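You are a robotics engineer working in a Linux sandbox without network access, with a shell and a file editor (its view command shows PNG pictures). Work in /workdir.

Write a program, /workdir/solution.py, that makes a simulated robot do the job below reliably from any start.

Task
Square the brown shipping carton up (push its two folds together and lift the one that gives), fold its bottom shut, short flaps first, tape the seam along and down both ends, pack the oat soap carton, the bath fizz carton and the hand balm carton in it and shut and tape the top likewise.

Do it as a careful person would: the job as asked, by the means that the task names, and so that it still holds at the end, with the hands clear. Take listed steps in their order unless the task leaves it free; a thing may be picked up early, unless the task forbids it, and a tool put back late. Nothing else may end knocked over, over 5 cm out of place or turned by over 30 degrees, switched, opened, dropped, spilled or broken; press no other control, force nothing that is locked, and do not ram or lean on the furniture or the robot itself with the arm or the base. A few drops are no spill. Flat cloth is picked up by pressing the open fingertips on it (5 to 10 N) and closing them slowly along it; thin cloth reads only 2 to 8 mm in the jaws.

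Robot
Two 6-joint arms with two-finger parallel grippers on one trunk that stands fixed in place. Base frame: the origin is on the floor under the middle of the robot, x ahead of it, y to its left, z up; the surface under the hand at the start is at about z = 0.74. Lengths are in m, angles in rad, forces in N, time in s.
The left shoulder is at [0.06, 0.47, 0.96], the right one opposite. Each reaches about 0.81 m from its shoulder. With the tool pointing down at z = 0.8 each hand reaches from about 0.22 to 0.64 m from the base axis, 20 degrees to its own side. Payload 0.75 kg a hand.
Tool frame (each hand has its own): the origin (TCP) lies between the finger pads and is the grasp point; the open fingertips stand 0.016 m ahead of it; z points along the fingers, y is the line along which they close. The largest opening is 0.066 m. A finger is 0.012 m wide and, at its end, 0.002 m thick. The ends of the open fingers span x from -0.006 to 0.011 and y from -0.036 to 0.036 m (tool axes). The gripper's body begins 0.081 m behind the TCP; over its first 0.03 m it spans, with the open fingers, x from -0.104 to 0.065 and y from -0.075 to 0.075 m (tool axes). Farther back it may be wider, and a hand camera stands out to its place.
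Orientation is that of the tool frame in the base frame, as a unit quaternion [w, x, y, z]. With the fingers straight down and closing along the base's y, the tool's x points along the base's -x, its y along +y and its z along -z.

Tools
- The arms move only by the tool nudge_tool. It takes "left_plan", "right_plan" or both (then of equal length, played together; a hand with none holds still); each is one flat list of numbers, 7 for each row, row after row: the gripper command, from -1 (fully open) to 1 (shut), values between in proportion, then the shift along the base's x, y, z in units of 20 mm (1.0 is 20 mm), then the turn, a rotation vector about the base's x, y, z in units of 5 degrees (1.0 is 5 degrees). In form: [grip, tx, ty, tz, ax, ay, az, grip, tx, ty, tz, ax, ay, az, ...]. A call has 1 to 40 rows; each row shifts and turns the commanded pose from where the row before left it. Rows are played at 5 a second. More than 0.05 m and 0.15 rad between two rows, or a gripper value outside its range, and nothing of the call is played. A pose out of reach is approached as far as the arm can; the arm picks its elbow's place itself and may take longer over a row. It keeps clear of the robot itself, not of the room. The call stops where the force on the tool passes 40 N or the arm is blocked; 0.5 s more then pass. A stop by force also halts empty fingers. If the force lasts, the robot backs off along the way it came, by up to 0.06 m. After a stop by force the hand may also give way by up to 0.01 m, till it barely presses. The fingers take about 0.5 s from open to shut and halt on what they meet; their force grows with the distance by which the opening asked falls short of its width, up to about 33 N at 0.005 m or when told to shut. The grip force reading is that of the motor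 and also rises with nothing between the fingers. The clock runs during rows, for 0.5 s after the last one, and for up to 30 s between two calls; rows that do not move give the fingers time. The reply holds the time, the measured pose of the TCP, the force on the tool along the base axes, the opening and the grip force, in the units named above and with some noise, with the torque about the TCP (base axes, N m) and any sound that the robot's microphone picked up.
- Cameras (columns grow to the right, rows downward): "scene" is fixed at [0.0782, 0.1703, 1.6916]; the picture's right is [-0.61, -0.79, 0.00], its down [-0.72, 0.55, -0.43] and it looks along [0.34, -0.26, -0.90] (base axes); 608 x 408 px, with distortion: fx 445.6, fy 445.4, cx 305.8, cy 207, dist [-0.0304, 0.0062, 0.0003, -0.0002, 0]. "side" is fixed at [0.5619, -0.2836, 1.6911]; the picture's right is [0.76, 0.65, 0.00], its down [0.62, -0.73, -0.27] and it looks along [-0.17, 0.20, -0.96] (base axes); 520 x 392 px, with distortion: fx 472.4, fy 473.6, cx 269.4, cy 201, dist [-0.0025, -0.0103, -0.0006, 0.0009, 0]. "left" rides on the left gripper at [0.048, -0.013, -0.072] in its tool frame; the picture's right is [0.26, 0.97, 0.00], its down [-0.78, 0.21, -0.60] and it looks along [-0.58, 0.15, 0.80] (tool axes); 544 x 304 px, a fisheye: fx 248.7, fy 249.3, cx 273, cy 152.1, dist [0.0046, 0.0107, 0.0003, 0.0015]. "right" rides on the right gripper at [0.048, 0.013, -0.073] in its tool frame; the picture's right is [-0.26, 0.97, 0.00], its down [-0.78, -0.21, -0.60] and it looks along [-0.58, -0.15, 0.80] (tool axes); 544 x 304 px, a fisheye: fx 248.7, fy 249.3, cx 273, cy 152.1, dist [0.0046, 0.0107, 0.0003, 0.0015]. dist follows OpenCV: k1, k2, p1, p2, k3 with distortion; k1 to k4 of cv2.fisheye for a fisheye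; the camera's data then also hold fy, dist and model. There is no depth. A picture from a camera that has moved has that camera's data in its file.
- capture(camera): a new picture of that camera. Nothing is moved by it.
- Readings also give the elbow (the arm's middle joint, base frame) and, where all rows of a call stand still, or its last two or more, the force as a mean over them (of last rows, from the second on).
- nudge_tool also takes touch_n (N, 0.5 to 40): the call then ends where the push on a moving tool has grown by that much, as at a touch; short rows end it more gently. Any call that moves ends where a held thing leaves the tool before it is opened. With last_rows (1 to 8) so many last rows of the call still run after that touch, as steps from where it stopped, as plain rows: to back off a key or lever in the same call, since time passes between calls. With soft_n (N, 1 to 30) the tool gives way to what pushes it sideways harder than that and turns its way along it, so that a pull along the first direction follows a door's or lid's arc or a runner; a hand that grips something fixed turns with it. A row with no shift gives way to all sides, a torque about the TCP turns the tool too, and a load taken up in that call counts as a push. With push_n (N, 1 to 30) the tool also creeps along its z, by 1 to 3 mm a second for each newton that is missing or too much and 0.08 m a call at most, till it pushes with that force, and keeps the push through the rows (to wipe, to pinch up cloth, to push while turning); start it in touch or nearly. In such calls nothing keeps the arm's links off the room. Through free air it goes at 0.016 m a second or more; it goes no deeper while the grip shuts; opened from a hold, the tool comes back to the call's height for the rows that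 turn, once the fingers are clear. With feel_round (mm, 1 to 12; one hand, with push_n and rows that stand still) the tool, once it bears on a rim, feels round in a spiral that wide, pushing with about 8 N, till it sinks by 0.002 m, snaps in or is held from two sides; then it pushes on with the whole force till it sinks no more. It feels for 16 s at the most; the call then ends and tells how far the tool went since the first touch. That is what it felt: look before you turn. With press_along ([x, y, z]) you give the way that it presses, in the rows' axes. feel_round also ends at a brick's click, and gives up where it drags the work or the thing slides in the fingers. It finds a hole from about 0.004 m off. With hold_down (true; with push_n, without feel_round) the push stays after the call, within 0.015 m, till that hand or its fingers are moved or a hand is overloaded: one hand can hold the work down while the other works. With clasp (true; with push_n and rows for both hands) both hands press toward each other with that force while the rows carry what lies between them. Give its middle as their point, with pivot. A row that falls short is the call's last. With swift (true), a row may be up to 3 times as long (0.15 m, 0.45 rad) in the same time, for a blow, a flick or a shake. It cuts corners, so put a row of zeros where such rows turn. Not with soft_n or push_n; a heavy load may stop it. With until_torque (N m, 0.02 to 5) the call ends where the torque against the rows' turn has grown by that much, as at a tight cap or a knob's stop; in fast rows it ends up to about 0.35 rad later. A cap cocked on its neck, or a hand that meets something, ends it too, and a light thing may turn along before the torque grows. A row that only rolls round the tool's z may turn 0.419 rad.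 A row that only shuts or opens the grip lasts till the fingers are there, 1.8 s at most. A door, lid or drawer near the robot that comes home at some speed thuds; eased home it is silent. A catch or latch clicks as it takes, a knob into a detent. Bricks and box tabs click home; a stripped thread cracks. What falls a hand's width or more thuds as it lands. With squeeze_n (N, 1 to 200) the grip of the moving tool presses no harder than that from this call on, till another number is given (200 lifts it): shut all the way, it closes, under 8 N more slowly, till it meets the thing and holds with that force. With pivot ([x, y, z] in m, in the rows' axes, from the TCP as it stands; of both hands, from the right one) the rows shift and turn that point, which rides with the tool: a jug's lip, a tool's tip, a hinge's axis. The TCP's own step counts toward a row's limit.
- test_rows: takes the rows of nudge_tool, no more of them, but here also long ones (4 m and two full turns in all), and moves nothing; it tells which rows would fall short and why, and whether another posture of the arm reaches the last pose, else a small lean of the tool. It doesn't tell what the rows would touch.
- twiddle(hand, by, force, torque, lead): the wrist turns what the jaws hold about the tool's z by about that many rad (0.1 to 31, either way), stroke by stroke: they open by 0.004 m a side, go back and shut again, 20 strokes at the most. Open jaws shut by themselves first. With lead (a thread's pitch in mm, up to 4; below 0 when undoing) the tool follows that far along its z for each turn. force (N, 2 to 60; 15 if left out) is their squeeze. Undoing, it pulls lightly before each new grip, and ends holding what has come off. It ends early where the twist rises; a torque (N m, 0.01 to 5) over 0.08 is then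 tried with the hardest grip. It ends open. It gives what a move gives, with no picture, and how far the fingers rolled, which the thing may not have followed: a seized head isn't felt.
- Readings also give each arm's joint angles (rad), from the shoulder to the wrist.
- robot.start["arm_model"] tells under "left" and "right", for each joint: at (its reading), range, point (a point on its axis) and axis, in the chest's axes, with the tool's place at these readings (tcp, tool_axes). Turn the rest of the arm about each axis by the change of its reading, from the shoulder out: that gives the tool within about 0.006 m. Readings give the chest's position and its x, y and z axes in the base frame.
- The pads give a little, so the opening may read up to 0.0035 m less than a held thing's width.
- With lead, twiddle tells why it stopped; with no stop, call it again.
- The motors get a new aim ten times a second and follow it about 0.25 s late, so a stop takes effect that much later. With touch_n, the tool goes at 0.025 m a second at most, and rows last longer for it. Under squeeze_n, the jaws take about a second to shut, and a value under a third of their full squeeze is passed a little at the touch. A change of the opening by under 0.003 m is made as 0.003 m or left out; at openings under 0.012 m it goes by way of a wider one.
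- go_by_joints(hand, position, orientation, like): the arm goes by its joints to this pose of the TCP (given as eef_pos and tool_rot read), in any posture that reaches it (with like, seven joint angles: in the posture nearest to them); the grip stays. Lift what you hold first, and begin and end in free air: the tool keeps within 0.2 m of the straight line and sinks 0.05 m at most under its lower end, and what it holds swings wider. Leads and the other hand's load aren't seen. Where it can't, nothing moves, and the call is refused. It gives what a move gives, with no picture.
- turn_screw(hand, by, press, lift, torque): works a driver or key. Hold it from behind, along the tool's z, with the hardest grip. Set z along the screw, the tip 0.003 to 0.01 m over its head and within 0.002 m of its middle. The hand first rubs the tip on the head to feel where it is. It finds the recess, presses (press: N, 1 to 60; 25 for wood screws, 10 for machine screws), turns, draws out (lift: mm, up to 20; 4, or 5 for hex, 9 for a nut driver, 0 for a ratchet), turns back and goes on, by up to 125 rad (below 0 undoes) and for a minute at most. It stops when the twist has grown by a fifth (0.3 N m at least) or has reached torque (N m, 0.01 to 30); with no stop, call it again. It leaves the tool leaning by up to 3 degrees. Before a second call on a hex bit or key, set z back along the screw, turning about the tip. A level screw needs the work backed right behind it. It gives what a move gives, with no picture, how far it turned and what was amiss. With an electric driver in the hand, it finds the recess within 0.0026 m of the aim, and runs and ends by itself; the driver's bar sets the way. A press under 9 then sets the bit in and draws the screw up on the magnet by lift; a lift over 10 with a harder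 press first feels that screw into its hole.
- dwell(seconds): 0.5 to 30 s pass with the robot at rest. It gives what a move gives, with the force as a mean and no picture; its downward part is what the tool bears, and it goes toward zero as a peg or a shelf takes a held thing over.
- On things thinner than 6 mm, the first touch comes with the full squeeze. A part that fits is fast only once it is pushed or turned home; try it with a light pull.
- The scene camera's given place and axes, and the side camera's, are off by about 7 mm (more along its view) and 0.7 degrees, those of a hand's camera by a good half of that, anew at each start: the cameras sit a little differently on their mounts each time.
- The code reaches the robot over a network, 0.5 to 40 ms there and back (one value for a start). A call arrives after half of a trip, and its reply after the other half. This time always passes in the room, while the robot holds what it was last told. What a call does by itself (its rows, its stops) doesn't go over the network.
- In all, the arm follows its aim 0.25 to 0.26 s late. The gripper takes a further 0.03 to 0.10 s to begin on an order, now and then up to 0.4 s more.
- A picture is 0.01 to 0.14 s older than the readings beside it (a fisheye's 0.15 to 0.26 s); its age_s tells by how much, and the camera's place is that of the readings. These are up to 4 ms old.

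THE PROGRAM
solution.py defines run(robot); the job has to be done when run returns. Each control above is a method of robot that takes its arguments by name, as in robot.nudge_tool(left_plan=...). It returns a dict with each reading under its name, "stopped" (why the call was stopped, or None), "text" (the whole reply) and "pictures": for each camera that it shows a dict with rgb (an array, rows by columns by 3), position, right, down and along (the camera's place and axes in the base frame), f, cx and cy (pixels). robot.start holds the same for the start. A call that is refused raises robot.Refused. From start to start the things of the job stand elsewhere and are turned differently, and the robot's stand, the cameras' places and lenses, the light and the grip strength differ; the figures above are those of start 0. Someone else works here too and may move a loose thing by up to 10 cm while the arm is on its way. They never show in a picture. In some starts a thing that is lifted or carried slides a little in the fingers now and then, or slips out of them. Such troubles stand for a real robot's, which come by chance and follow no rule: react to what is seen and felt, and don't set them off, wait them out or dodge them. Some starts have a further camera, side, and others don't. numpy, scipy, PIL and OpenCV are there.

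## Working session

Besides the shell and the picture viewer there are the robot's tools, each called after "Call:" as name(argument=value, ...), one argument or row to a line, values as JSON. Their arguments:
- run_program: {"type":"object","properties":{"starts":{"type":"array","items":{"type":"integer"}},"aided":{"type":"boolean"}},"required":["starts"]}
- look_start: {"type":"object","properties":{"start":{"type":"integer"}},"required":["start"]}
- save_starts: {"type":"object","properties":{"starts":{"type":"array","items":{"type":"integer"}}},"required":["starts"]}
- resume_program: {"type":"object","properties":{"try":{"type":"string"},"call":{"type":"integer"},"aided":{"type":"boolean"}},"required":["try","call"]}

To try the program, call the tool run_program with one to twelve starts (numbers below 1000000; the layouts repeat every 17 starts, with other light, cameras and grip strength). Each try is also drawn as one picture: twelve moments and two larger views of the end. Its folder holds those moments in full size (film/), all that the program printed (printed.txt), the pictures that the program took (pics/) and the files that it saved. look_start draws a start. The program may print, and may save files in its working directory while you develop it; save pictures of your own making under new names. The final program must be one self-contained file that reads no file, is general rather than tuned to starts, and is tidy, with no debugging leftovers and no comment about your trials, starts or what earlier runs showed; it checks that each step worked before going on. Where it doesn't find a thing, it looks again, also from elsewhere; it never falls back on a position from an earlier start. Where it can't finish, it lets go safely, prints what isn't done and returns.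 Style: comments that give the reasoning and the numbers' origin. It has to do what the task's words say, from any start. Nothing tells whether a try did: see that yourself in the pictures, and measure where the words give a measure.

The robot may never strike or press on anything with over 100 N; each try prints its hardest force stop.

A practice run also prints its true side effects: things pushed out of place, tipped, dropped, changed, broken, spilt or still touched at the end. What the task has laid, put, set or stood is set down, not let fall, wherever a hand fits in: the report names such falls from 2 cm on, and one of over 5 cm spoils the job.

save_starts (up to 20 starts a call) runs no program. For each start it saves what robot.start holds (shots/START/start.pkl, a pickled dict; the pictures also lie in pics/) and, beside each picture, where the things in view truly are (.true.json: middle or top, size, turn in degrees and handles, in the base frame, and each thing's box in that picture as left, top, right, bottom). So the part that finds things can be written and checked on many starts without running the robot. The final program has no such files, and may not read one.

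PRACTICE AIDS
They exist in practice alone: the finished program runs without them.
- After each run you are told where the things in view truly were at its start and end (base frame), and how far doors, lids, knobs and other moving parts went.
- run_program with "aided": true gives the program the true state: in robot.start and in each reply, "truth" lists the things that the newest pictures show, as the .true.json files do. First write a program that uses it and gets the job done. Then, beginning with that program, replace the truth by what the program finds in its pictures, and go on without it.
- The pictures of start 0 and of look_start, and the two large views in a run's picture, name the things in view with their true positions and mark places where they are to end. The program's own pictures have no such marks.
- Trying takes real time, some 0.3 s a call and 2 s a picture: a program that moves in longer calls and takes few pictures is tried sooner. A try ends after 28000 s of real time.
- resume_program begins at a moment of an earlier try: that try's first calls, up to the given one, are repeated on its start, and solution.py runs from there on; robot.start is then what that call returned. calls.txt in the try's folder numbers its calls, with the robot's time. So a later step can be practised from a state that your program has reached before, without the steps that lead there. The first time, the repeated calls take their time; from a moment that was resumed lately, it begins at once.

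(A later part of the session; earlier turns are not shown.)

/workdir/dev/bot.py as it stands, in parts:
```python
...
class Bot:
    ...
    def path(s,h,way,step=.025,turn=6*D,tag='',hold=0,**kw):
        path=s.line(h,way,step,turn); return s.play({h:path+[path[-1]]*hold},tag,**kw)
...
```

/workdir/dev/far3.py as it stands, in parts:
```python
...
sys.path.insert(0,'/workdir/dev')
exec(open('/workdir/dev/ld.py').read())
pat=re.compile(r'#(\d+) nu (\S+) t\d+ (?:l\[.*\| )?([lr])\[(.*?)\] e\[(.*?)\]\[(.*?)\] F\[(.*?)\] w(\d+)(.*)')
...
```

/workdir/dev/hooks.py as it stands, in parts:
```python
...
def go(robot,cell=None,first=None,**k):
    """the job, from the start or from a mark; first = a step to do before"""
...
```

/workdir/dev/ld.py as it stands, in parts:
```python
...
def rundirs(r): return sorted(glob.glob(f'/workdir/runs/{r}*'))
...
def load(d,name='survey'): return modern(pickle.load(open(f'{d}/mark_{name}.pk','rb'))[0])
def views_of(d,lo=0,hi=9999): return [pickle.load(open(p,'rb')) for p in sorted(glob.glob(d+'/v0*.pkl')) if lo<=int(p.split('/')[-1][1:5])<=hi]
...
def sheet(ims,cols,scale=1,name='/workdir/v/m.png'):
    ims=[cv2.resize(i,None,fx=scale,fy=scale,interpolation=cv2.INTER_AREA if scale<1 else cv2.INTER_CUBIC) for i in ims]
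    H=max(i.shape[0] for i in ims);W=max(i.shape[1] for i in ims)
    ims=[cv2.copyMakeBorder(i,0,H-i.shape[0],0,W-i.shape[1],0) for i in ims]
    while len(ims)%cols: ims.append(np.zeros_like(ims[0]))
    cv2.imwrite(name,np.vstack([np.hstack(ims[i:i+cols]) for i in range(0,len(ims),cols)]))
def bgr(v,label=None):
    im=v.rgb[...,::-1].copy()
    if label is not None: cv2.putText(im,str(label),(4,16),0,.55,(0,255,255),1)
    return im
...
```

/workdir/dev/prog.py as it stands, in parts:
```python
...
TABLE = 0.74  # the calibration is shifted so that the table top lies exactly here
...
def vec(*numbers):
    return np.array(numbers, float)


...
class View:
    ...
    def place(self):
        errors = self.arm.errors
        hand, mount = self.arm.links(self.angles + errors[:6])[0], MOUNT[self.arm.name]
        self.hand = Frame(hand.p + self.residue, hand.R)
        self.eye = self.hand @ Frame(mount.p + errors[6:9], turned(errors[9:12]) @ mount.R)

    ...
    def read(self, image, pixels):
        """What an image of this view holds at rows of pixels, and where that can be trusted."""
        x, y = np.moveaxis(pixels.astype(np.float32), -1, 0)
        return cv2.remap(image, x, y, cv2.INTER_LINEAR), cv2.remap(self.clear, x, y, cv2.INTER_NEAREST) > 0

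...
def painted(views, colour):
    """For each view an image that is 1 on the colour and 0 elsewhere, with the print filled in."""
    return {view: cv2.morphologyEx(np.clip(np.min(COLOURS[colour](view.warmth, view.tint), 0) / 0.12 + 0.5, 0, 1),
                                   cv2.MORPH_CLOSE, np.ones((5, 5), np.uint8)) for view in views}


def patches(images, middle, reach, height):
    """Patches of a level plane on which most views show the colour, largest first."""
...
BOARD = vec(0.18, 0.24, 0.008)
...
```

```bash
cd /workdir && cat src/40_vision.py; cat dev/hooks.py
```

```text
# ======================================================================================
# Finding known shapes in pictures. A shape is an array of parallelograms, four corners
# each: their borders are the edges to look for, and they hide what lies behind them.
# ======================================================================================

def plate(corner, first, second):
    return corner + np.array([0 * first, first, first + second, second])


def line(start, end):
    return np.array([start, end, end, start], float)


def border(points):
    return np.array([line(a, b) for a, b in zip(points, points[1:])])


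def cuboid(size, middle=(0, 0, 0)):
    sides = np.diag(size)
    return np.array([plate(middle - sides.sum(0) / 2 + far * sides[k], sides[k - 1], sides[k - 2])
                     for k in range(3) for far in (0, 1)])


def ring(radius, middle):
    return border(middle + radius * Rz(np.linspace(0, 2 * np.pi, 25)) @ X)


def edges_of(shape):
    return np.stack([shape, np.roll(shape, -1, 1)], 2).reshape(-1, 2, 3)


def stations(shape, spacing):
    """Evenly spaced spots on the shape's distinct edges: which edge, and how far along it."""
    edges = edges_of(shape)
    spans = length(edges[:, 1] - edges[:, 0])
    distinct = np.unique(edges.mean(1).round(4), axis=0, return_index=True)[1]
    counts = [(k, max(1, int(spans[k] / spacing))) for k in distinct if spans[k] > 0.002]
    return (np.concatenate([np.full(n, k) for k, n in counts]),
            np.concatenate([0.06 + 0.88 * (np.arange(n) + 0.5) / n for _, n in counts]))


def points_on(shape, which, part):
    start, end = np.moveaxis(edges_of(shape)[which], 1, 0)
    return start + (end - start) * part[:, None], unit(end - start)


def hidden(eye, points, shape):
    """Which points lie more than 3 mm behind one of the shape's plates."""
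    corner, first, second = shape[:, 0], shape[:, 1] - shape[:, 0], shape[:, 3] - shape[:, 0]
    normal, rays = np.cross(first, second), points - eye
    part = ((corner - eye) * normal).sum(1) / (rays @ normal.T + 1e-15)
    hit = eye + part[..., None] * rays[:, None] - corner
    behind = (part > 0) & ((1 - part) * length(rays)[:, None] > 0.003)
    for across in np.cross(second, normal), np.cross(normal, first):
        share = (hit * across).sum(2) / (length(normal) ** 2 + 1e-15)
        behind &= np.abs(share - 0.5) < 0.49
    return behind.any(1)


def edge_candidates(view, image, points, tangents, reach):
    """Look across each point's edge, `reach` pixels either way, for steps in the image.

    Returns the unit normals in the picture, the steps' offsets and weights, and which points
    could be looked at.
    """
    pixels = view.pixels(points)
    along = view.pixels(points + 0.001 * tangents) - pixels
    normals = unit(along[:, ::-1] * (1, -1) + 1e-9)
    offsets = np.arange(-reach - 1.5, reach + 1.6, 0.5)
    across = pixels[:, None] + normals[:, None] * offsets[:, None]
    strips, valid = zip(*(view.read(image, across + k * normals[:, None, ::-1] * (1, -1)) for k in (-2, 0, 2)))
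    strip, valid = np.atleast_3d(np.mean(strips, 0)), np.all(valid, 0)
    steps = length(strip[:, 4:] - strip[:, :-4]) * (valid[:, 4:] & valid[:, :-4])
    before, step, after = steps[:, :-2], steps[:, 1:-1], steps[:, 2:]
    peak = (step >= before) & (step > after) & (before > 0) & (after > 0)
    refined = offsets[3:-3] + 0.25 * peak * (before - after) / np.minimum(before - 2 * step + after, -1e-6)
    # Steps under 0.04 are grain; above 0.2 they all count much the same.
    weights = peak * np.clip((step - 0.04) / (step + 0.1), 0, 1)
    return normals, refined, weights, valid[:, len(offsets) // 2] & (length(along) > 0.15)


def fit(shape_at, guess, spread, images, reaches=(12, 8, 5, 3, 2.5), behind=()):
    """Adjust the numbers of `shape_at(*numbers)` until its edges lie on those in the images.

    `spread` is how far off each guess may be, `images` maps views to what is searched in them,
    and `behind` holds further plates that block the sight. Returns the numbers, the share of
    the visible edges that was found, and the numbers' uncertainty.
    """
    numbers, spread = np.array(guess, float), np.array(spread, float)
    for reach in reaches:
        shape = shape_at(*numbers)
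        spots = stations(shape, 0.007)
        points, tangents = points_on(shape, *spots)
        nudged = np.array([points_on(shape_at(*(numbers + 0.001 * step)), *spots)[0] for step in np.diag(spread)])
        rows = []
        for view, image in images.items():
            seen = ~hidden(view.eye.p, points, np.array([*shape, *behind])) & (view.eye.local(points)[:, 2] > 0.02)
            if seen.any():
                normals, offsets, weights, usable = edge_candidates(view, image, points[seen], tangents[seen], reach)
                J = ((view.pixels(nudged[:, seen]) - view.pixels(points[seen])) * normals).sum(2).T / 0.001
                if usable.any():
                    rows.append((J[usable], offsets[usable], weights[usable]))
        if not rows:
            return numbers, 0.0, spread
        J, offsets, weights = map(np.vstack, zip(*rows))
        change = np.zeros(len(numbers))
        for blur in np.geomspace(0.6 * reach, max(0.8, 0.2 * reach), 6):
            likely = weights * np.exp(-0.5 * ((offsets - (J @ change)[:, None]) / blur) ** 2)
            weighted = J.T / (likely.sum(1) + 0.15) / (2 * blur) ** 2
            normal = weighted * likely.sum(1) @ J + np.eye(len(numbers))
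            change = np.linalg.solve(normal, weighted @ (likely * offsets).sum(1) - (numbers - guess) / spread)
        numbers = numbers + change * spread
    found = (likely.max(1) > 0.15).sum() / (len(likely) + 10)
    return numbers, found, spread * np.sqrt(np.diag(np.linalg.inv(normal)))


def tones(views):
    return {view: view.tones for view in views}


def level_grid(middle, reach, height, cell):
    steps = np.arange(-round(reach / cell), round(reach / cell) + 1) * cell
    return np.stack(np.broadcast_arrays(middle[0] + steps[:, None], middle[1] + steps, height), -1)


def likely_places(shape, views, middle, reach, yaws, count=4):
    """The best (x, y, yaw) for a shape on the table, by trying all within `reach` of `middle`.

    The pictures are laid onto the plane of each level edge. A step there counts for the shape
    if it runs the edge's way, and against it if it runs across, so that clutter cancels.
    """
    cell = 0.003
    points, tangents = points_on(shape, *stations(shape, 0.015))
    level = np.abs(tangents[:, 2]) < 0.1
    points, tangents = points[level], tangents[level]
    span = 2 * round(reach / cell) + 1
    margin = int(length(points[:, :2]).max() / cell) + 1
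    heights, layers = (points[:, 2] / 0.008).round(), {}
    for height in set(heights):
        grid = level_grid(middle, reach + margin * cell, TABLE + points[heights == height, 2].mean(), cell)
        total, seen = np.zeros(grid.shape[:2]), 1
        for view in views:
            image, valid = view.read(cv2.GaussianBlur(view.tones, (0, 0), 1), view.pixels(grid))
            valid = cv2.erode(valid.astype(np.uint8), np.ones((3, 3), np.uint8))
            slope = np.gradient(image, axis=0) + 1j * np.gradient(image, axis=1)
            total, seen = total + valid * (slope ** 2).sum(2) / (length(slope) ** 2 + 0.04 ** 2), seen + valid
        layers[height] = gaussian_filter(total / seen, 1.2)
    scores = np.zeros((len(yaws), span, span))
    for score, yaw in zip(scores, yaws):
        cells = (points @ Rz(yaw).T / cell).round().astype(int) + margin
        turns = np.exp(-2j * (np.arctan2(tangents[:, 1], tangents[:, 0]) + yaw))
        for (i, j, _), turn, height in zip(cells, turns, heights):
            score -= (layers[height][i:i + span, j:j + span] * turn).real
    peaks = np.argwhere(scores == maximum_filter(scores, (5, 9, 9)))
    best = peaks[np.argsort(-scores[tuple(peaks.T)])[:count]]
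    return [(*(middle[:2] + (peak[1:] - span // 2) * cell), yaws[peak[0]]) for peak in best]


# Each colour is a set of conditions on warmth and tint, met where they are above zero.
COLOURS = {"yellow": lambda w, t: (-0.11 - t, (w - 0.3) / 2, t + 0.43 * w + 0.12),
           "purple": lambda w, t: (t - 0.13, 0.05 - w),
           "teal": lambda w, t: ((-0.35 - w) / 2, -0.15 - t),
           "red": lambda w, t: ((t - 0.25) / 2, (w - 0.5) / 2),
           "orange": lambda w, t: ((w - 0.75) / 2, t + 0.17)}


def painted(views, colour):
    """For each view an image that is 1 on the colour and 0 elsewhere, with the print filled in."""
    return {view: cv2.morphologyEx(np.clip(np.min(COLOURS[colour](view.warmth, view.tint), 0) / 0.12 + 0.5, 0, 1),
                                   cv2.MORPH_CLOSE, np.ones((5, 5), np.uint8)) for view in views}


def patches(images, middle, reach, height):
    """Patches of a level plane on which most views show the colour, largest first."""
    grid = level_grid(middle, reach, height, 0.004)
    votes, seen = np.zeros(grid.shape[:2]), 0.3
    for view, image in images.items():
        colour, valid = view.read(image, view.pixels(grid))
        valid = valid * unit(view.eye.p - grid)[..., 2] ** 2  # steep views tell the most
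        votes, seen = votes + valid * colour, seen + valid
    count, labels = cv2.connectedComponents((votes / seen > 0.5).astype(np.uint8))
    return sorted((grid[labels == k] for k in range(1, count) if (labels == k).sum() > 25), key=len, reverse=True)
"""dev only: logging, saved views, marks"""
import prog,pickle,time,os,traceback,sys
from prog import *
np.set_printoptions(precision=4,suppress=True,linewidth=200)
S=dict(n=0,truth={},fresh=set(),t=0,views=0)
LOG=open('log.txt','a')
def log(*a): print(*a,file=LOG); LOG.flush()
def f(v,n=0): return '['+' '.join(f'{a:.{n}f}' for a in np.atleast_1d(v))+']'
def state(a): return f"{a.name[0]}{f(a.tip,3)} e{f(-a.miss[:3]*1e3)}{f(turn_of(a.frame.R@a.aim.R.T)/DEG)} F{f(a.force)} w{a.gap*1e3:.0f}"
def who():
    fr=sys._getframe(2)
    while fr.f_code.co_name in('move','_split','call','travel','follow','roll_to','trim','grip','park','__init__','<lambda>','<genexpr>','<listcomp>') and fr.f_back: fr=fr.f_back
    return f'{fr.f_code.co_name}:{fr.f_lineno}'
def carton():
    o=[]
    for k,t in sorted(S['truth'].items()):
        if k not in S['fresh']: continue
        if k=='C': o.append(f"C{t['centre']} y{t['yaw']:.0f} t{t['tilt']:.0f}")
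        elif not k.startswith('C') and ('gun' in k or S.get('goods')) and 'board' not in k: o.append(f"{k[:4]}{t['centre']} y{t.get('yaw',0):.0f} t{t.get('tilt',0):.0f}")
        elif k.startswith('C ') and 'now' in t: o.append(k.split()[1][:1]+k.split()[2][0].upper()+f"{t['now']:.0f}")
    return ' '.join(o)
_call=Rig.call
def call(s,control,**k):
    w=who()
    try: r=_call(s,control,**k)
    except Trouble as e: log('REFUSED',w,e); raise
    S['n']+=1; S['t']=r.get('time',S['t']); S['fresh']=set()
    for t in r.get('truth') or []: n=t['name'].replace('brown shipping carton','C').strip(); S['truth'][n]=t; S['fresh'].add(n)
    arms=[a for a in s.arms if a.name+'_plan' in k or k.get('hand')==a.name]
    extra=[l for l in r['text'].split('\n') if not l.startswith(('left_','right_','chest','time','left joints','right joints','stop'))] if control!='capture' else [carton()]
    log(f"#{S['n']} {control[:2]} {w} t{S['t']:.0f}",' | '.join(state(a) for a in arms),r.get('stopped') or '',*extra)
    if control=='nudge_tool' and S.get('watch') and any(w.startswith(x) for x in S['watch']):
        p=_call(s,'capture',camera='scene'); S['n']+=1; cv2.imwrite(f"s{S['n']:04d}.png",p['pictures']['scene']['rgb'][...,::-1]); S['fresh']=set()
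        for t in p.get('truth') or []: n=t['name'].replace('brown shipping carton','C').strip(); S['truth'][n]=t; S['fresh'].add(n)
        T=truth_site(S['truth'],s.carton.posture); M=s.carton.mouth; R=s.right; g=S['truth'].get('red tape gun')
        log(f"      {S['n']} C",f(s.carton.frame.local(T.p)[:2]*1e3),f"{wrapped(T.yaw-M.yaw,np.pi)/DEG:.0f} t{S['truth']['C']['tilt']:.0f}",*[x for x in carton().split() if x[:2] in ('lW','bT','fT','lT','rT')],'R',f(M.local(R.frame(*R.contact))*1e3),f(R.force@M.R),'L',f(M.local(s.left.tip)*1e3),f(s.left.force@M.R),
            *(['gun err',f((g['centre']-(R.frame@gun_grip(*s.hanging))(-.1448,.0503,0))@M.R*1e3),f((g['handles'][0]-(R.frame@gun_grip(*s.hanging))(-.238,.033,0))@M.R*1e3)] if R.held is not None and g else []))
    return r
Rig.call=call
Rig.__getstate__=lambda s:{k:v for k,v in s.__dict__.items() if k!='robot'}
_init=View.__init__
def init(s,rig,arm,*a,**k):
    _init(s,rig,arm,*a,**k); s.truth={n:S['truth'][n] for n in S['fresh']}; s.n=S['n']; s.lag=(arm.q-arm.wanted,arm.slack.copy()); s.miss=arm.tip-arm.aim.tip
    pickle.dump(s,open(f"v{S['n']:04d}_{arm.name}.pkl",'wb'))
View.__init__=init
def peek(rig,cam='scene'):
    r=rig.call('capture',camera=cam); cv2.imwrite(f"s{S['n']:04d}.png",r['pictures'][cam]['rgb'][...,::-1])
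def mark(name,obj): log(f"MARK {name} call {S['n']}"); pickle.dump((obj,{k:v for k,v in S.items() if k in('n','truth','fresh','t')}),open(f'mark_{name}.pk','wb'))
def unmark(path):
    obj,s=pickle.load(open(path,'rb')); S.update(s); return obj
import glob,contextlib
def resume(robot,run,name):
    """the mark of that run whose joint readings match robot.start"""
    best=None
    for p in glob.glob(f'/workdir/runs/{run}*/mark_{name}.pk'):
        c,s=pickle.load(open(p,'rb'))
        d=sum(np.abs(np.delete(robot.start[a.name+'_joint angles'],2)-a.angles).sum() for a in c.arms)
        if best is None or d<best[0]: best=(d,c,s,p)
    d,c,s,p=best; S.update(s); c.robot=robot; log('resume',p,round(d,4)); assert d<.05
    c.things['platform']=Rig(robot).things['platform']
    return modern(c)
def modern(c):
    if hasattr(c,'arms') and not hasattr(c,'strips'): c.strips=Counter()
    for a in getattr(c,'arms',()):
        a.load=a.load or NO_LOAD; a.accepted=a.aim,a.wanted,a.ordered,a.slack
    return c
@contextlib.contextmanager
def guard(cell):
    try: yield
    except Trouble as e: log('TROUBLE',e); print('TROUBLE',e)
_fc=prog.find_carton
def truth_site(T,posture):
    t=T.get('C')
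    if not t: return None
    F=on_table(*t['centre'][:2],t['yaw']*DEG)
    return F if posture in('flat','lying') else F@Frame((.077 if posture=='bottom up' else -.077)*Y,np.eye(3))
def find_carton(views,expected,*a,**k):
    t=time.time(); r=_fc(views,expected,*a,**k); c=r[0]; T=truth_site(S['truth'],c.posture)
    log(f"   find {c.posture} n{len(views)} {a} found {r[1]:.2f} at {f(c.frame.p[:2]*1e3)} {c.frame.yaw/DEG:.1f} off {f(expected.frame.local(c.frame.p)[:2]*1e3)} {wrapped(c.frame.yaw-expected.frame.yaw)/DEG:.1f}",f"truth {f(T.local(c.frame.p)[:2]*1e3)} {wrapped(c.frame.yaw-T.yaw,np.pi)/DEG:.1f}" if T else '',f'h{r[2]*1e3:.1f} skew {c.skew/DEG:.1f} flaps {f(c.flaps/DEG)} {time.time()-t:.1f}s'); return r
prog.find_carton=find_carton
_fit=prog.fit_carton
def fit_carton(views,guess,spread):
    r=_fit(views,guess,spread); c=r[0]
    if spread<.005:
        T=truth_site(S['truth'],c.posture)
        log(f"   confirm {c.posture} found {r[1]:.2f} off {f(guess.frame.local(c.frame.p)[:2]*1e3,1)} {wrapped(c.frame.yaw-guess.frame.yaw)/DEG:.1f}",f"truth {f(T.local(c.frame.p)[:2]*1e3)} {wrapped(c.frame.yaw-T.yaw,np.pi)/DEG:.1f}" if T else '')
    return r
prog.fit_carton=fit_carton
_hg=prog.hold_gun
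def hold_gun(cell):
    try: return _hg(cell)
    finally: log('   grip',f(np.r_[cell.hanging[0],np.array(cell.hanging[1:])*1e3],1))
prog.hold_gun=hold_gun

_st=prog.still_there
def still_there(view,frame,shape,name):
    try: r=_st(view,frame,shape,name)
    except Trouble:
        n,fd,_=fit(lambda *n:(frame@Frame(vec(*n[:3]),Rz(n[3]))).world(shape),np.zeros(4),(.003,.003,.001,DEG),tones([view]),(12,8,5,3)); log('   NOT there',name,f(n*1e3,1),round(fd,2)); raise
    t=S['truth'].get(name); log('   there',name[:4],f(frame.local(r.p)*1e3,1),f"{wrapped(r.yaw-frame.yaw)/DEG:.1f}",*(['truth',f((r.p-t['centre'])*1e3),f"{wrapped(r.yaw-t['yaw']*DEG,np.pi)/DEG:.1f}"] if t else [])); return r
prog.still_there=still_there
T0=time.time()
def _print(*a): log('PRINT',*a); print(f"[#{S['n']} t{S['t']:.0f}]",*a)
def attempt(what,step,cell):
    name=getattr(step,'__name__','pack'); log('STEP',what,name,f'wall {time.time()-T0:.0f}s')
    if S.get('stop') and S['stop'](what,name,cell): mark('stop',cell); raise SystemExit
    try: step(cell); ok=True
    except Trouble as e: _print(f'Trouble while {what}: {e}'); ok=False; S['troubles']=S.get('troubles',0)+1
    except Exception: log(traceback.format_exc()); print(traceback.format_exc()[-400:]); mark('bug',cell); raise SystemExit
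    peek(cell); mark(f"{S['n']}",cell)
    if S.get('troubles',0)>S.get('patience',4): raise SystemExit
    return ok
prog.attempt=attempt
def go(robot,cell=None,first=None,**k):
    """the job, from the start or from a mark; first = a step to do before"""
    S['troubles']=0; S.update(k); prog.print=_print
    def once(r,C=prog.Cell): prog.Cell=C; return cell
    try:
        if first and not attempt('first',first,cell): attempt('first',recover,cell)
        if cell: prog.Cell=once
        prog.run(robot)
    except SystemExit: print('stopped at',S['n'])
    print(f"calls {S['n']} t {S['t']:.0f} wall {time.time()-T0:.0f}")
for _n in ('tuck','fold','fetch_gun','run_tape'):
    def _w(cell,_f=getattr(prog,_n),_n=_n): _f(cell); log('DID',_n); mark(f"{S['n']}",cell)
    setattr(prog,_n,_w)
_sm=Stance.move
def _split(s,ways,**k):
    n=max(len(listed(w)) for w in ways.values())
    if not S.get('split') or n<2 or not any(sys._getframe(i).f_code.co_name in S['split'] for i in (2,3)): return _sm(s,ways,**k)
    for i in range(n): _sm(s,{a:listed(w)[i] for a,w in ways.items()},**{**k,'rest':k.get('rest',1) if i==n-1 else 0})
Stance.move=_split
```

```bash
cd /workdir && cat dev/stub_full.py && cat > solution.py <<'EOF'
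import sys; sys.path.insert(0,'/workdir/dev')
from hooks import *
def run(robot): go(robot,goods=1,patience=6,stop=lambda what,name,cell: what.startswith('standing'))
EOF
cat src/30_camera.py
```

```text
import sys; sys.path.insert(0,'/workdir/dev')
from hooks import *
def run(robot): go(robot,goods=1,patience=3)
# ======================================================================================
# The hand cameras and their calibration
# ======================================================================================

class View:
    """A picture from a hand's camera, with the readings that tell where it was taken."""

    def __init__(self, rig, arm, rest=2):
        rig.move({arm: arm.aim}, rest=rest)  # the picture is up to 0.26 s older than the readings
        picture = rig.call("capture", camera=arm.name)["pictures"][arm.name]
        self.arm, self.rgb, self.dist = arm, picture["rgb"], picture["dist"]
        self.focal, self.centre = vec(picture["f"], picture["fy"]), vec(picture["cx"], picture["cy"])
        self.angles, self.residue, self.gap = arm.angles, arm.residue, arm.gap
        self.place()
        self.develop()

    def develop(self):
        """Colours as logarithms, which shadows only shift, and a mask without the robot."""
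        rgb = cv2.GaussianBlur(self.rgb.astype(np.float32), (0, 0), 0.8)
        red, green, blue = np.moveaxis(np.log(rgb + 12), -1, 0)
        # Wood, card and tape differ only in warmth; tint is whatever leads off that line.
        self.warmth = red - blue
        self.tint = red - green - 0.43 * self.warmth
        self.tones = np.dstack([(red + green + blue) / 3, 2.5 * self.warmth, 3 * self.tint])
        grey = (np.abs(self.tint) < 0.12) & (np.abs(self.warmth) < 0.2)
        dark = (rgb.max(-1) < np.where(grey, 105, 45)).astype(np.uint8)
        robot = cv2.morphologyEx(dark, cv2.MORPH_OPEN, np.ones((5, 5), np.uint8))
        self.clear = 1 - cv2.dilate(robot, np.ones((7, 7), np.uint8))

    def place(self):
        errors = self.arm.errors
        hand, mount = self.arm.links(self.angles + errors[:6])[0], MOUNT[self.arm.name]
        self.hand = Frame(hand.p + self.residue, hand.R)
        self.eye = self.hand @ Frame(mount.p + errors[6:9], turned(errors[9:12]) @ mount.R)

    def spread(self, angle):
        """The fisheye's distortion factor at an angle off its axis."""
        return 1 + sum(k * angle ** (2 * n + 2) for n, k in enumerate(self.dist))

    def pixels(self, points):
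        local = self.eye.local(points)
        out = length(local[..., :2]) + 1e-12
        angle = np.arctan2(out, local[..., 2])
        return local[..., :2] * (angle * self.spread(angle) / out)[..., None] * self.focal + self.centre

    def read(self, image, pixels):
        """What an image of this view holds at rows of pixels, and where that can be trusted."""
        x, y = np.moveaxis(pixels.astype(np.float32), -1, 0)
        return cv2.remap(image, x, y, cv2.INTER_LINEAR), cv2.remap(self.clear, x, y, cv2.INTER_NEAREST) > 0

    def bearings(self, pixels):
        """Unit rays in the camera's own axes."""
        flat = (pixels - self.centre) / self.focal
        angle = out = length(flat) + 1e-12
        for _ in range(6):
            angle = out / self.spread(angle)
        return np.concatenate([flat * (np.sin(angle) / out)[..., None], np.cos(angle)[..., None]], -1)


def looking(arm, eye, target, roll=0.0):
    """The aim that puts a hand's camera at `eye` with `target` in view above the fingers."""
    mount = MOUNT[arm.name]
    sight = mount.R @ vec(0, -np.sin(14 * DEG), np.cos(14 * DEG))
    R = axes_from(target - eye, Rz(roll * DEG) @ -X - Z / 2) @ axes_from(sight, X).T
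    return Aim(eye - R @ mount.p, R, WIDEST)


def features(views):
    """SIFT features of one camera's views, except on the fingers, which are dark in them all."""
    lit = np.percentile([v.rgb.max(-1) for v in views], 80, axis=0) > 95
    mask = cv2.erode(lit.astype(np.uint8), np.ones((9, 9), np.uint8))
    sift = cv2.SIFT_create(1500, contrastThreshold=0.015, enable_precise_upscale=True)
    found = []
    for view in views:
        points, looks = sift.detectAndCompute(cv2.cvtColor(view.rgb, cv2.COLOR_RGB2GRAY), mask)
        if len(points) > 10:
            found.append((view, view.bearings(np.array([p.pt for p in points])),
                          np.sqrt(looks / looks.sum(1, keepdims=True))))
    return found


def matches(first, second, gate, ratio):
    """Bearings of features that look alike and whose rays pass within `gate` rad of each other."""
    (a, bearings_a, looks_a), (b, bearings_b, looks_b) = first, second
    rays_a, rays_b, base = bearings_a @ a.eye.R.T, bearings_b @ b.eye.R.T, unit(b.eye.p - a.eye.p)
    normals = unit(np.cross(base, rays_a))
    meet = ((np.abs(normals @ rays_b.T) < gate) & (np.cross(normals, base) @ rays_b.T > 0)
            & ((rays_a @ base)[:, None] > rays_b @ base - gate))
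    unlike = np.sqrt(np.maximum(2 - 2 * np.where(meet, looks_a @ looks_b.T, 0), 0))
    rows = np.arange(len(unlike))
    best, second_best = np.argpartition(unlike, 1, axis=1)[:, :2].T
    good = ((unlike[rows, best] < np.minimum(0.42, ratio * unlike[rows, second_best]))
            & (unlike.argmin(0)[best] == rows))
    return bearings_a[good], bearings_b[best[good]]


def calibrate(rig, views):
    """Find both arms' errors from the rule that two rays to one feature must meet.

    The readings are off by degrees at the wrist, which is centimetres at the fingertips, but
    mostly as constant offsets of the joints. Returns the features' places.
    """
    found = [f for arm in rig.arms for f in features([v for v in views if v.arm is arm])]
    # How large the errors are expected to be, after the robot's description.
    prior = np.tile(np.repeat([1.2 * DEG, 3 * DEG, 0.0025, 0.3 * DEG, 0.004], 3), 2)

    def leverage(view):
        """How the camera's place and turn change with each of the 30 errors."""
        own = np.hstack([view.arm.jacobian(view.angles + view.arm.errors[:6], view.eye.p),
                         np.kron(np.eye(2), view.hand.R), np.eye(6, 3)])
        return np.hstack([own * (view.arm is arm) for arm in rig.arms])

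    # Each round matches anew within a narrower gate, and tolerates ever smaller misses (rad).
    for gate, ratio, tolerances in ((0.2, 0.72, np.geomspace(0.06, 0.004, 10)),
                                    (0.02, 0.75, np.geomspace(0.008, 0.003, 4)),
                                    (0.008, 0.8, np.geomspace(0.003, 0.002, 4))):
        pairs = [(a[0], b[0], *matches(a, b, gate, ratio)) for a, b in itertools.combinations(found, 2)
                 if length(a[0].eye.p - b[0].eye.p) > 0.03]
        pairs = [pair for pair in pairs if len(pair[2]) >= 5]
        if len(pairs) < len(views):
            raise Trouble("too few features to calibrate the arms")
        for tolerance in tolerances:
            errors = np.concatenate([arm.errors for arm in rig.arms])
            normal, slope, places = np.diag(prior ** -2), errors / prior ** 2, []
            levers = {view: leverage(view) for view in views}
            for first, second, a, b in pairs:
                a, b, base = a @ first.eye.R.T, b @ second.eye.R.T, second.eye.p - first.eye.p
                na, nb, ab = np.cross(base, a), np.cross(base, b), np.cross(a, b)
                size = np.hypot(length(na), length(nb))[:, None]
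                miss = (ab @ base)[:, None] / size
                by_base = ab - miss * (np.cross(a, na) + np.cross(b, nb)) / size
                by_a = np.cross(a, -nb - miss * np.cross(na, base) / size)
                by_b = np.cross(b, na - miss * np.cross(nb, base) / size)
                J = (np.hstack([-by_base, by_a]) @ levers[first] + np.hstack([by_base, by_b]) @ levers[second]) / size
                weighted = J / (1 + (miss / tolerance) ** 2) ** 2 / (3 * tolerance) ** 2
                normal, slope = normal + weighted.T @ J, slope + weighted.T @ miss[:, 0]
                sure = (np.abs(miss[:, 0]) < tolerance) & (length(ab) > 0.15)
                places.append((first.eye.p + a * ((nb * ab).sum(1) / length(ab) ** 2)[:, None])[sure])
            rig.left.errors, rig.right.errors = np.split(errors - np.linalg.solve(normal, slope), 2)
            for view in views:
                view.place()
    return np.vstack(places)


# Camera place, spot looked at on the table, and roll in degrees. The set swings every joint
# widely, as the calibration needs, and stays 0.16 m above the table. It shows the goods
# (left), the carton (middle) and the tape gun (right) from at least three sides each.
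SURVEY = {
    "left": ((0.21, 0.34, 1.16, 0.43, 0.19, 70), (0.28, 0.39, 0.98, 0.47, -0.16, 80),
             (0.45, 0.40, 0.99, 0.49, -0.06, 30), (0.25, 0.31, 0.96, 0.51, -0.20, -70),
             (0.32, 0.11, 0.98, 0.46, -0.22, -70), (0.35, 0.07, 1.03, 0.51, -0.16, -70),
             (0.39, -0.04, 1.11, 0.45, -0.21, 80), (0.38, 0.03, 1.11, 0.41, 0.13, 60),
             (0.30, 0.18, 1.16, 0.46, 0.16, -70)),
    "right": ((0.35, -0.04, 1.01, 0.47, -0.07, 10), (0.35, -0.15, 1.03, 0.49, -0.13, 80),
              (0.41, -0.13, 1.09, 0.53, -0.72, -70), (0.37, -0.27, 1.16, 0.57, -0.62, -50),
              (0.22, -0.28, 1.03, 0.50, -0.14, -80), (0.21, -0.35, 0.99, 0.52, -0.12, -80),
              (0.21, -0.53, 0.96, 0.55, -0.20, 80), (0.23, -0.60, 0.99, 0.49, -0.05, -30),
              (0.38, -0.60, 1.22, 0.53, -0.46, -70))}


def survey(rig, scatter=0.0):
    """Look round with each hand in turn; `scatter` varies the places for a second round."""
    views = []
    for arm in rig.right, rig.left:
        rig.park(rig.other(arm))
        for *eye, x, y, roll in SURVEY[arm.name]:
            eye = eye + scatter * rig.random.uniform((-1, -1, 0), (0, 1, 1))
            rig.travel({arm: (looking(arm, eye, vec(x, y, TABLE), roll), 1)})
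            views.append(View(rig, arm))
    return views
```

Call:
run_program(
  starts=[147],
  aided=true,
)

```text
start 147: the program ran to its end; ended at 721 s after 630 calls; force stops 0; side effects: none; picture: runs/102_start147/film.png
truly, at the start (base frame, m): brown shipping carton middle [0.444, -0.161, 0.742], turned -120.0 degrees; oat soap carton middle [0.303, 0.085, 0.764], turned -73.0 degrees; brown shipping carton inside top [0.405, -0.139, 0.818], turned -120.0 degrees; bath fizz carton middle [0.386, 0.095, 0.768], turned -73.0 degrees; hand balm carton middle [0.46, 0.124, 0.765], turned -73.0 degrees; brown shipping carton back bottom flap middle [0.292, -0.246, 0.751], turned to 0.0 degrees (shut 90.0, open 0.0); brown shipping carton back wall middle [0.369, -0.291, 0.751], turned to 178.0 degrees (shut 90.0, open 0.0); brown shipping carton front bottom flap middle [0.367, -0.117, 0.742], turned to 0.0 degrees (shut 90.0, open 0.0); brown shipping carton left bottom flap middle [0.388, -0.088, 0.748], turned to 0.0 degrees (shut 90.0, open 0.0); brown shipping carton left wall middle [0.462, -0.131, 0.748], turned to 2.0 degrees (shut 90.0, open 0.0); green work board middle [0.382, 0.1, 0.744], turned -73.0 degrees; brown shipping carton right bottom flap middle [0.278, -0.278, 0.744], turned to -0.0 degrees (shut 90.0, open 0.0); brown shipping carton back top flap middle [0.445, -0.335, 0.751], turned to 0.0 degrees (shut 90.0, open 0.0); brown shipping carton front top flap middle [0.521, -0.206, 0.742], turned to 0.0 degrees (shut 90.0, open 0.0); brown shipping carton left top flap middle [0.535, -0.173, 0.748], turned to 0.0 degrees (shut 90.0, open 0.0); carton leaflet middle [0.707, -0.169, 0.873], turned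 -92.0 degrees
truly, at the end (base frame, m): brown shipping carton middle [0.346, -0.212, 0.742], turned -85.0 degrees; oat soap carton middle [0.303, 0.085, 0.764], turned -73.0 degrees; brown shipping carton inside top [0.301, -0.215, 0.818], turned -85.0 degrees; bath fizz carton middle [0.386, 0.095, 0.768], turned -73.0 degrees; hand balm carton middle [0.46, 0.124, 0.765], turned -73.0 degrees; brown shipping carton back bottom flap middle [0.257, -0.22, 0.895], turned to 0.0 degrees (shut 90.0, open 0.0); brown shipping carton left bottom flap middle [0.252, -0.108, 0.819], turned to 0.0 degrees (shut 90.0, open 0.0); brown shipping carton back wall middle [0.346, -0.213, 0.895], turned to 90.5 degrees (shut 90.0, open 0.0); brown shipping carton left wall middle [0.337, -0.101, 0.819], turned to 89.5 degrees (shut 90.0, open 0.0); brown shipping carton right bottom flap middle [0.27, -0.33, 0.818], turned to 0.1 degrees (shut 90.0, open 0.0); brown shipping carton right wall middle [0.355, -0.324, 0.819], turned to 89.5 degrees (shut 90.0, open 0.0); brown shipping carton back top flap middle [0.434, -0.205, 0.895], turned to 0.0 degrees (shut 90.0, open 0.0); brown shipping carton right top flap middle [0.44, -0.317, 0.818], turned to -0.0 degrees (shut 90.0, open 0.0); brown shipping carton left top flap middle [0.421, -0.094, 0.819], turned to 0.0 degrees (shut 90.0, open 0.0); brown shipping carton front bottom flap middle [0.257, -0.219, 0.742], turned to 0.8 degrees (shut 90.0, open 0.0); red tape gun middle [0.433, -0.561, 0.769], turned 6.0 degrees
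truly, parts that move: brown shipping carton back bottom flap turns from 90 (shut) to 0 (open) degrees: 0 at the start, 0 to 0 on the way, 0 at the end; brown shipping carton back wall turns from 90 (shut) to 0 (open) degrees: 178 at the start, 45 to 178 on the way, 90.5 at the end; brown shipping carton front bottom flap turns from 90 (shut) to 0 (open) degrees: 0 at the start, 0 to 0.8 on the way, 0.8 at the end; brown shipping carton left bottom flap turns from 90 (shut) to 0 (open) degrees: 0 at the start, 0 to 0 on the way, 0 at the end; brown shipping carton left wall turns from 90 (shut) to 0 (open) degrees: 2 at the start, 2 to 135 on the way, 89.5 at the end; brown shipping carton right bottom flap turns from 90 (shut) to 0 (open) degrees: -0 at the start, -0 to 0.1 on the way, 0.1 at the end; brown shipping carton back top flap turns from 90 (shut) to 0 (open) degrees: 0 at the start, 0 to 0 on the way, 0 at the end; brown shipping carton front top flap turns from 90 (shut) to 0 (open) degrees: 0 at the start, 0 to 0 on the way, 0 at the end
[#68 t67] Trouble while finding the things: cannot find the oat soap carton
[#142 t147] Trouble while finding the things: cannot find the oat soap carton
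[#214 t224] Trouble while finding the things: cannot find the oat soap carton
[#287 t302] Trouble while finding the things: cannot find the oat soap carton
[#359 t379] Trouble while finding the things: cannot find the oat soap carton
[#430 t454] Trouble while finding the things: cannot find the oat soap carton
stopped at 630
calls 630 t 720 wall 615
```

```bash
cd /workdir/dev && cat > /tmp/y.py <<'EOF'
exec(open('/workdir/dev/ld.py').read())
d=rundirs('102')[0]
views=views_of(d,0,68)
cell=load(d,'69') if os.path.exists(d+'/mark_69.pk') else None
print(sorted(os.listdir(d))[:60])
for v in views:
    v.arm=getattr(cell,v.arm.name); v.place()
L=[v for v in views if v.arm.name=='left']+[v for v in views if v.arm.name=='right'][:2]
P=painted(views,'yellow')
ims=[]
for v in L[:9]:
    ims+=[bgr(v,v.n),cv2.cvtColor((P[v]*255).astype(np.uint8),cv2.COLOR_GRAY2BGR)]
sheet(ims,4,.75)
ps=patches(P,vec(.45,.1),.4,TABLE+BOARD[2]+.02)
for p in ps: print(len(p),p.mean(0),np.linalg.svd(p-p.mean(0),full_matrices=False)[1]/np.sqrt(len(p)))
EOF
python3 /tmp/y.py
```

```text
['calls.txt', 'film', 'film.png', 'log.txt', 'mark_143.pk', 'mark_145.pk', 'mark_215.pk', 'mark_217.pk', 'mark_288.pk', 'mark_290.pk', 'mark_360.pk', 'mark_362.pk', 'mark_431.pk', 'mark_433.pk', 'mark_504.pk', 'mark_630.pk', 'mark_69.pk', 'mark_71.pk', 'mark_stop.pk', 'pics', 'printed.txt', 's0069.png', 's0071.png', 's0143.png', 's0145.png', 's0215.png', 's0217.png', 's0288.png', 's0290.png', 's0360.png', 's0362.png', 's0431.png', 's0433.png', 's0504.png', 's0630.png', 'solution.py', 'v0008_right.pkl', 'v0011_right.pkl', 'v0014_right.pkl', 'v0017_right.pkl', 'v0021_right.pkl', 'v0024_right.pkl', 'v0027_right.pkl', 'v0031_right.pkl', 'v0035_right.pkl', 'v0039_left.pkl', 'v0043_left.pkl', 'v0047_left.pkl', 'v0051_left.pkl',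 'v0055_left.pkl', 'v0058_left.pkl', 'v0061_left.pkl', 'v0064_left.pkl', 'v0068_left.pkl', 'v0079_right.pkl', 'v0082_right.pkl', 'v0086_right.pkl', 'v0089_right.pkl', 'v0093_right.pkl', 'v0097_right.pkl']
78 [0.2925 0.1174 0.768 ] [0.0203 0.0117 0.    ]
```

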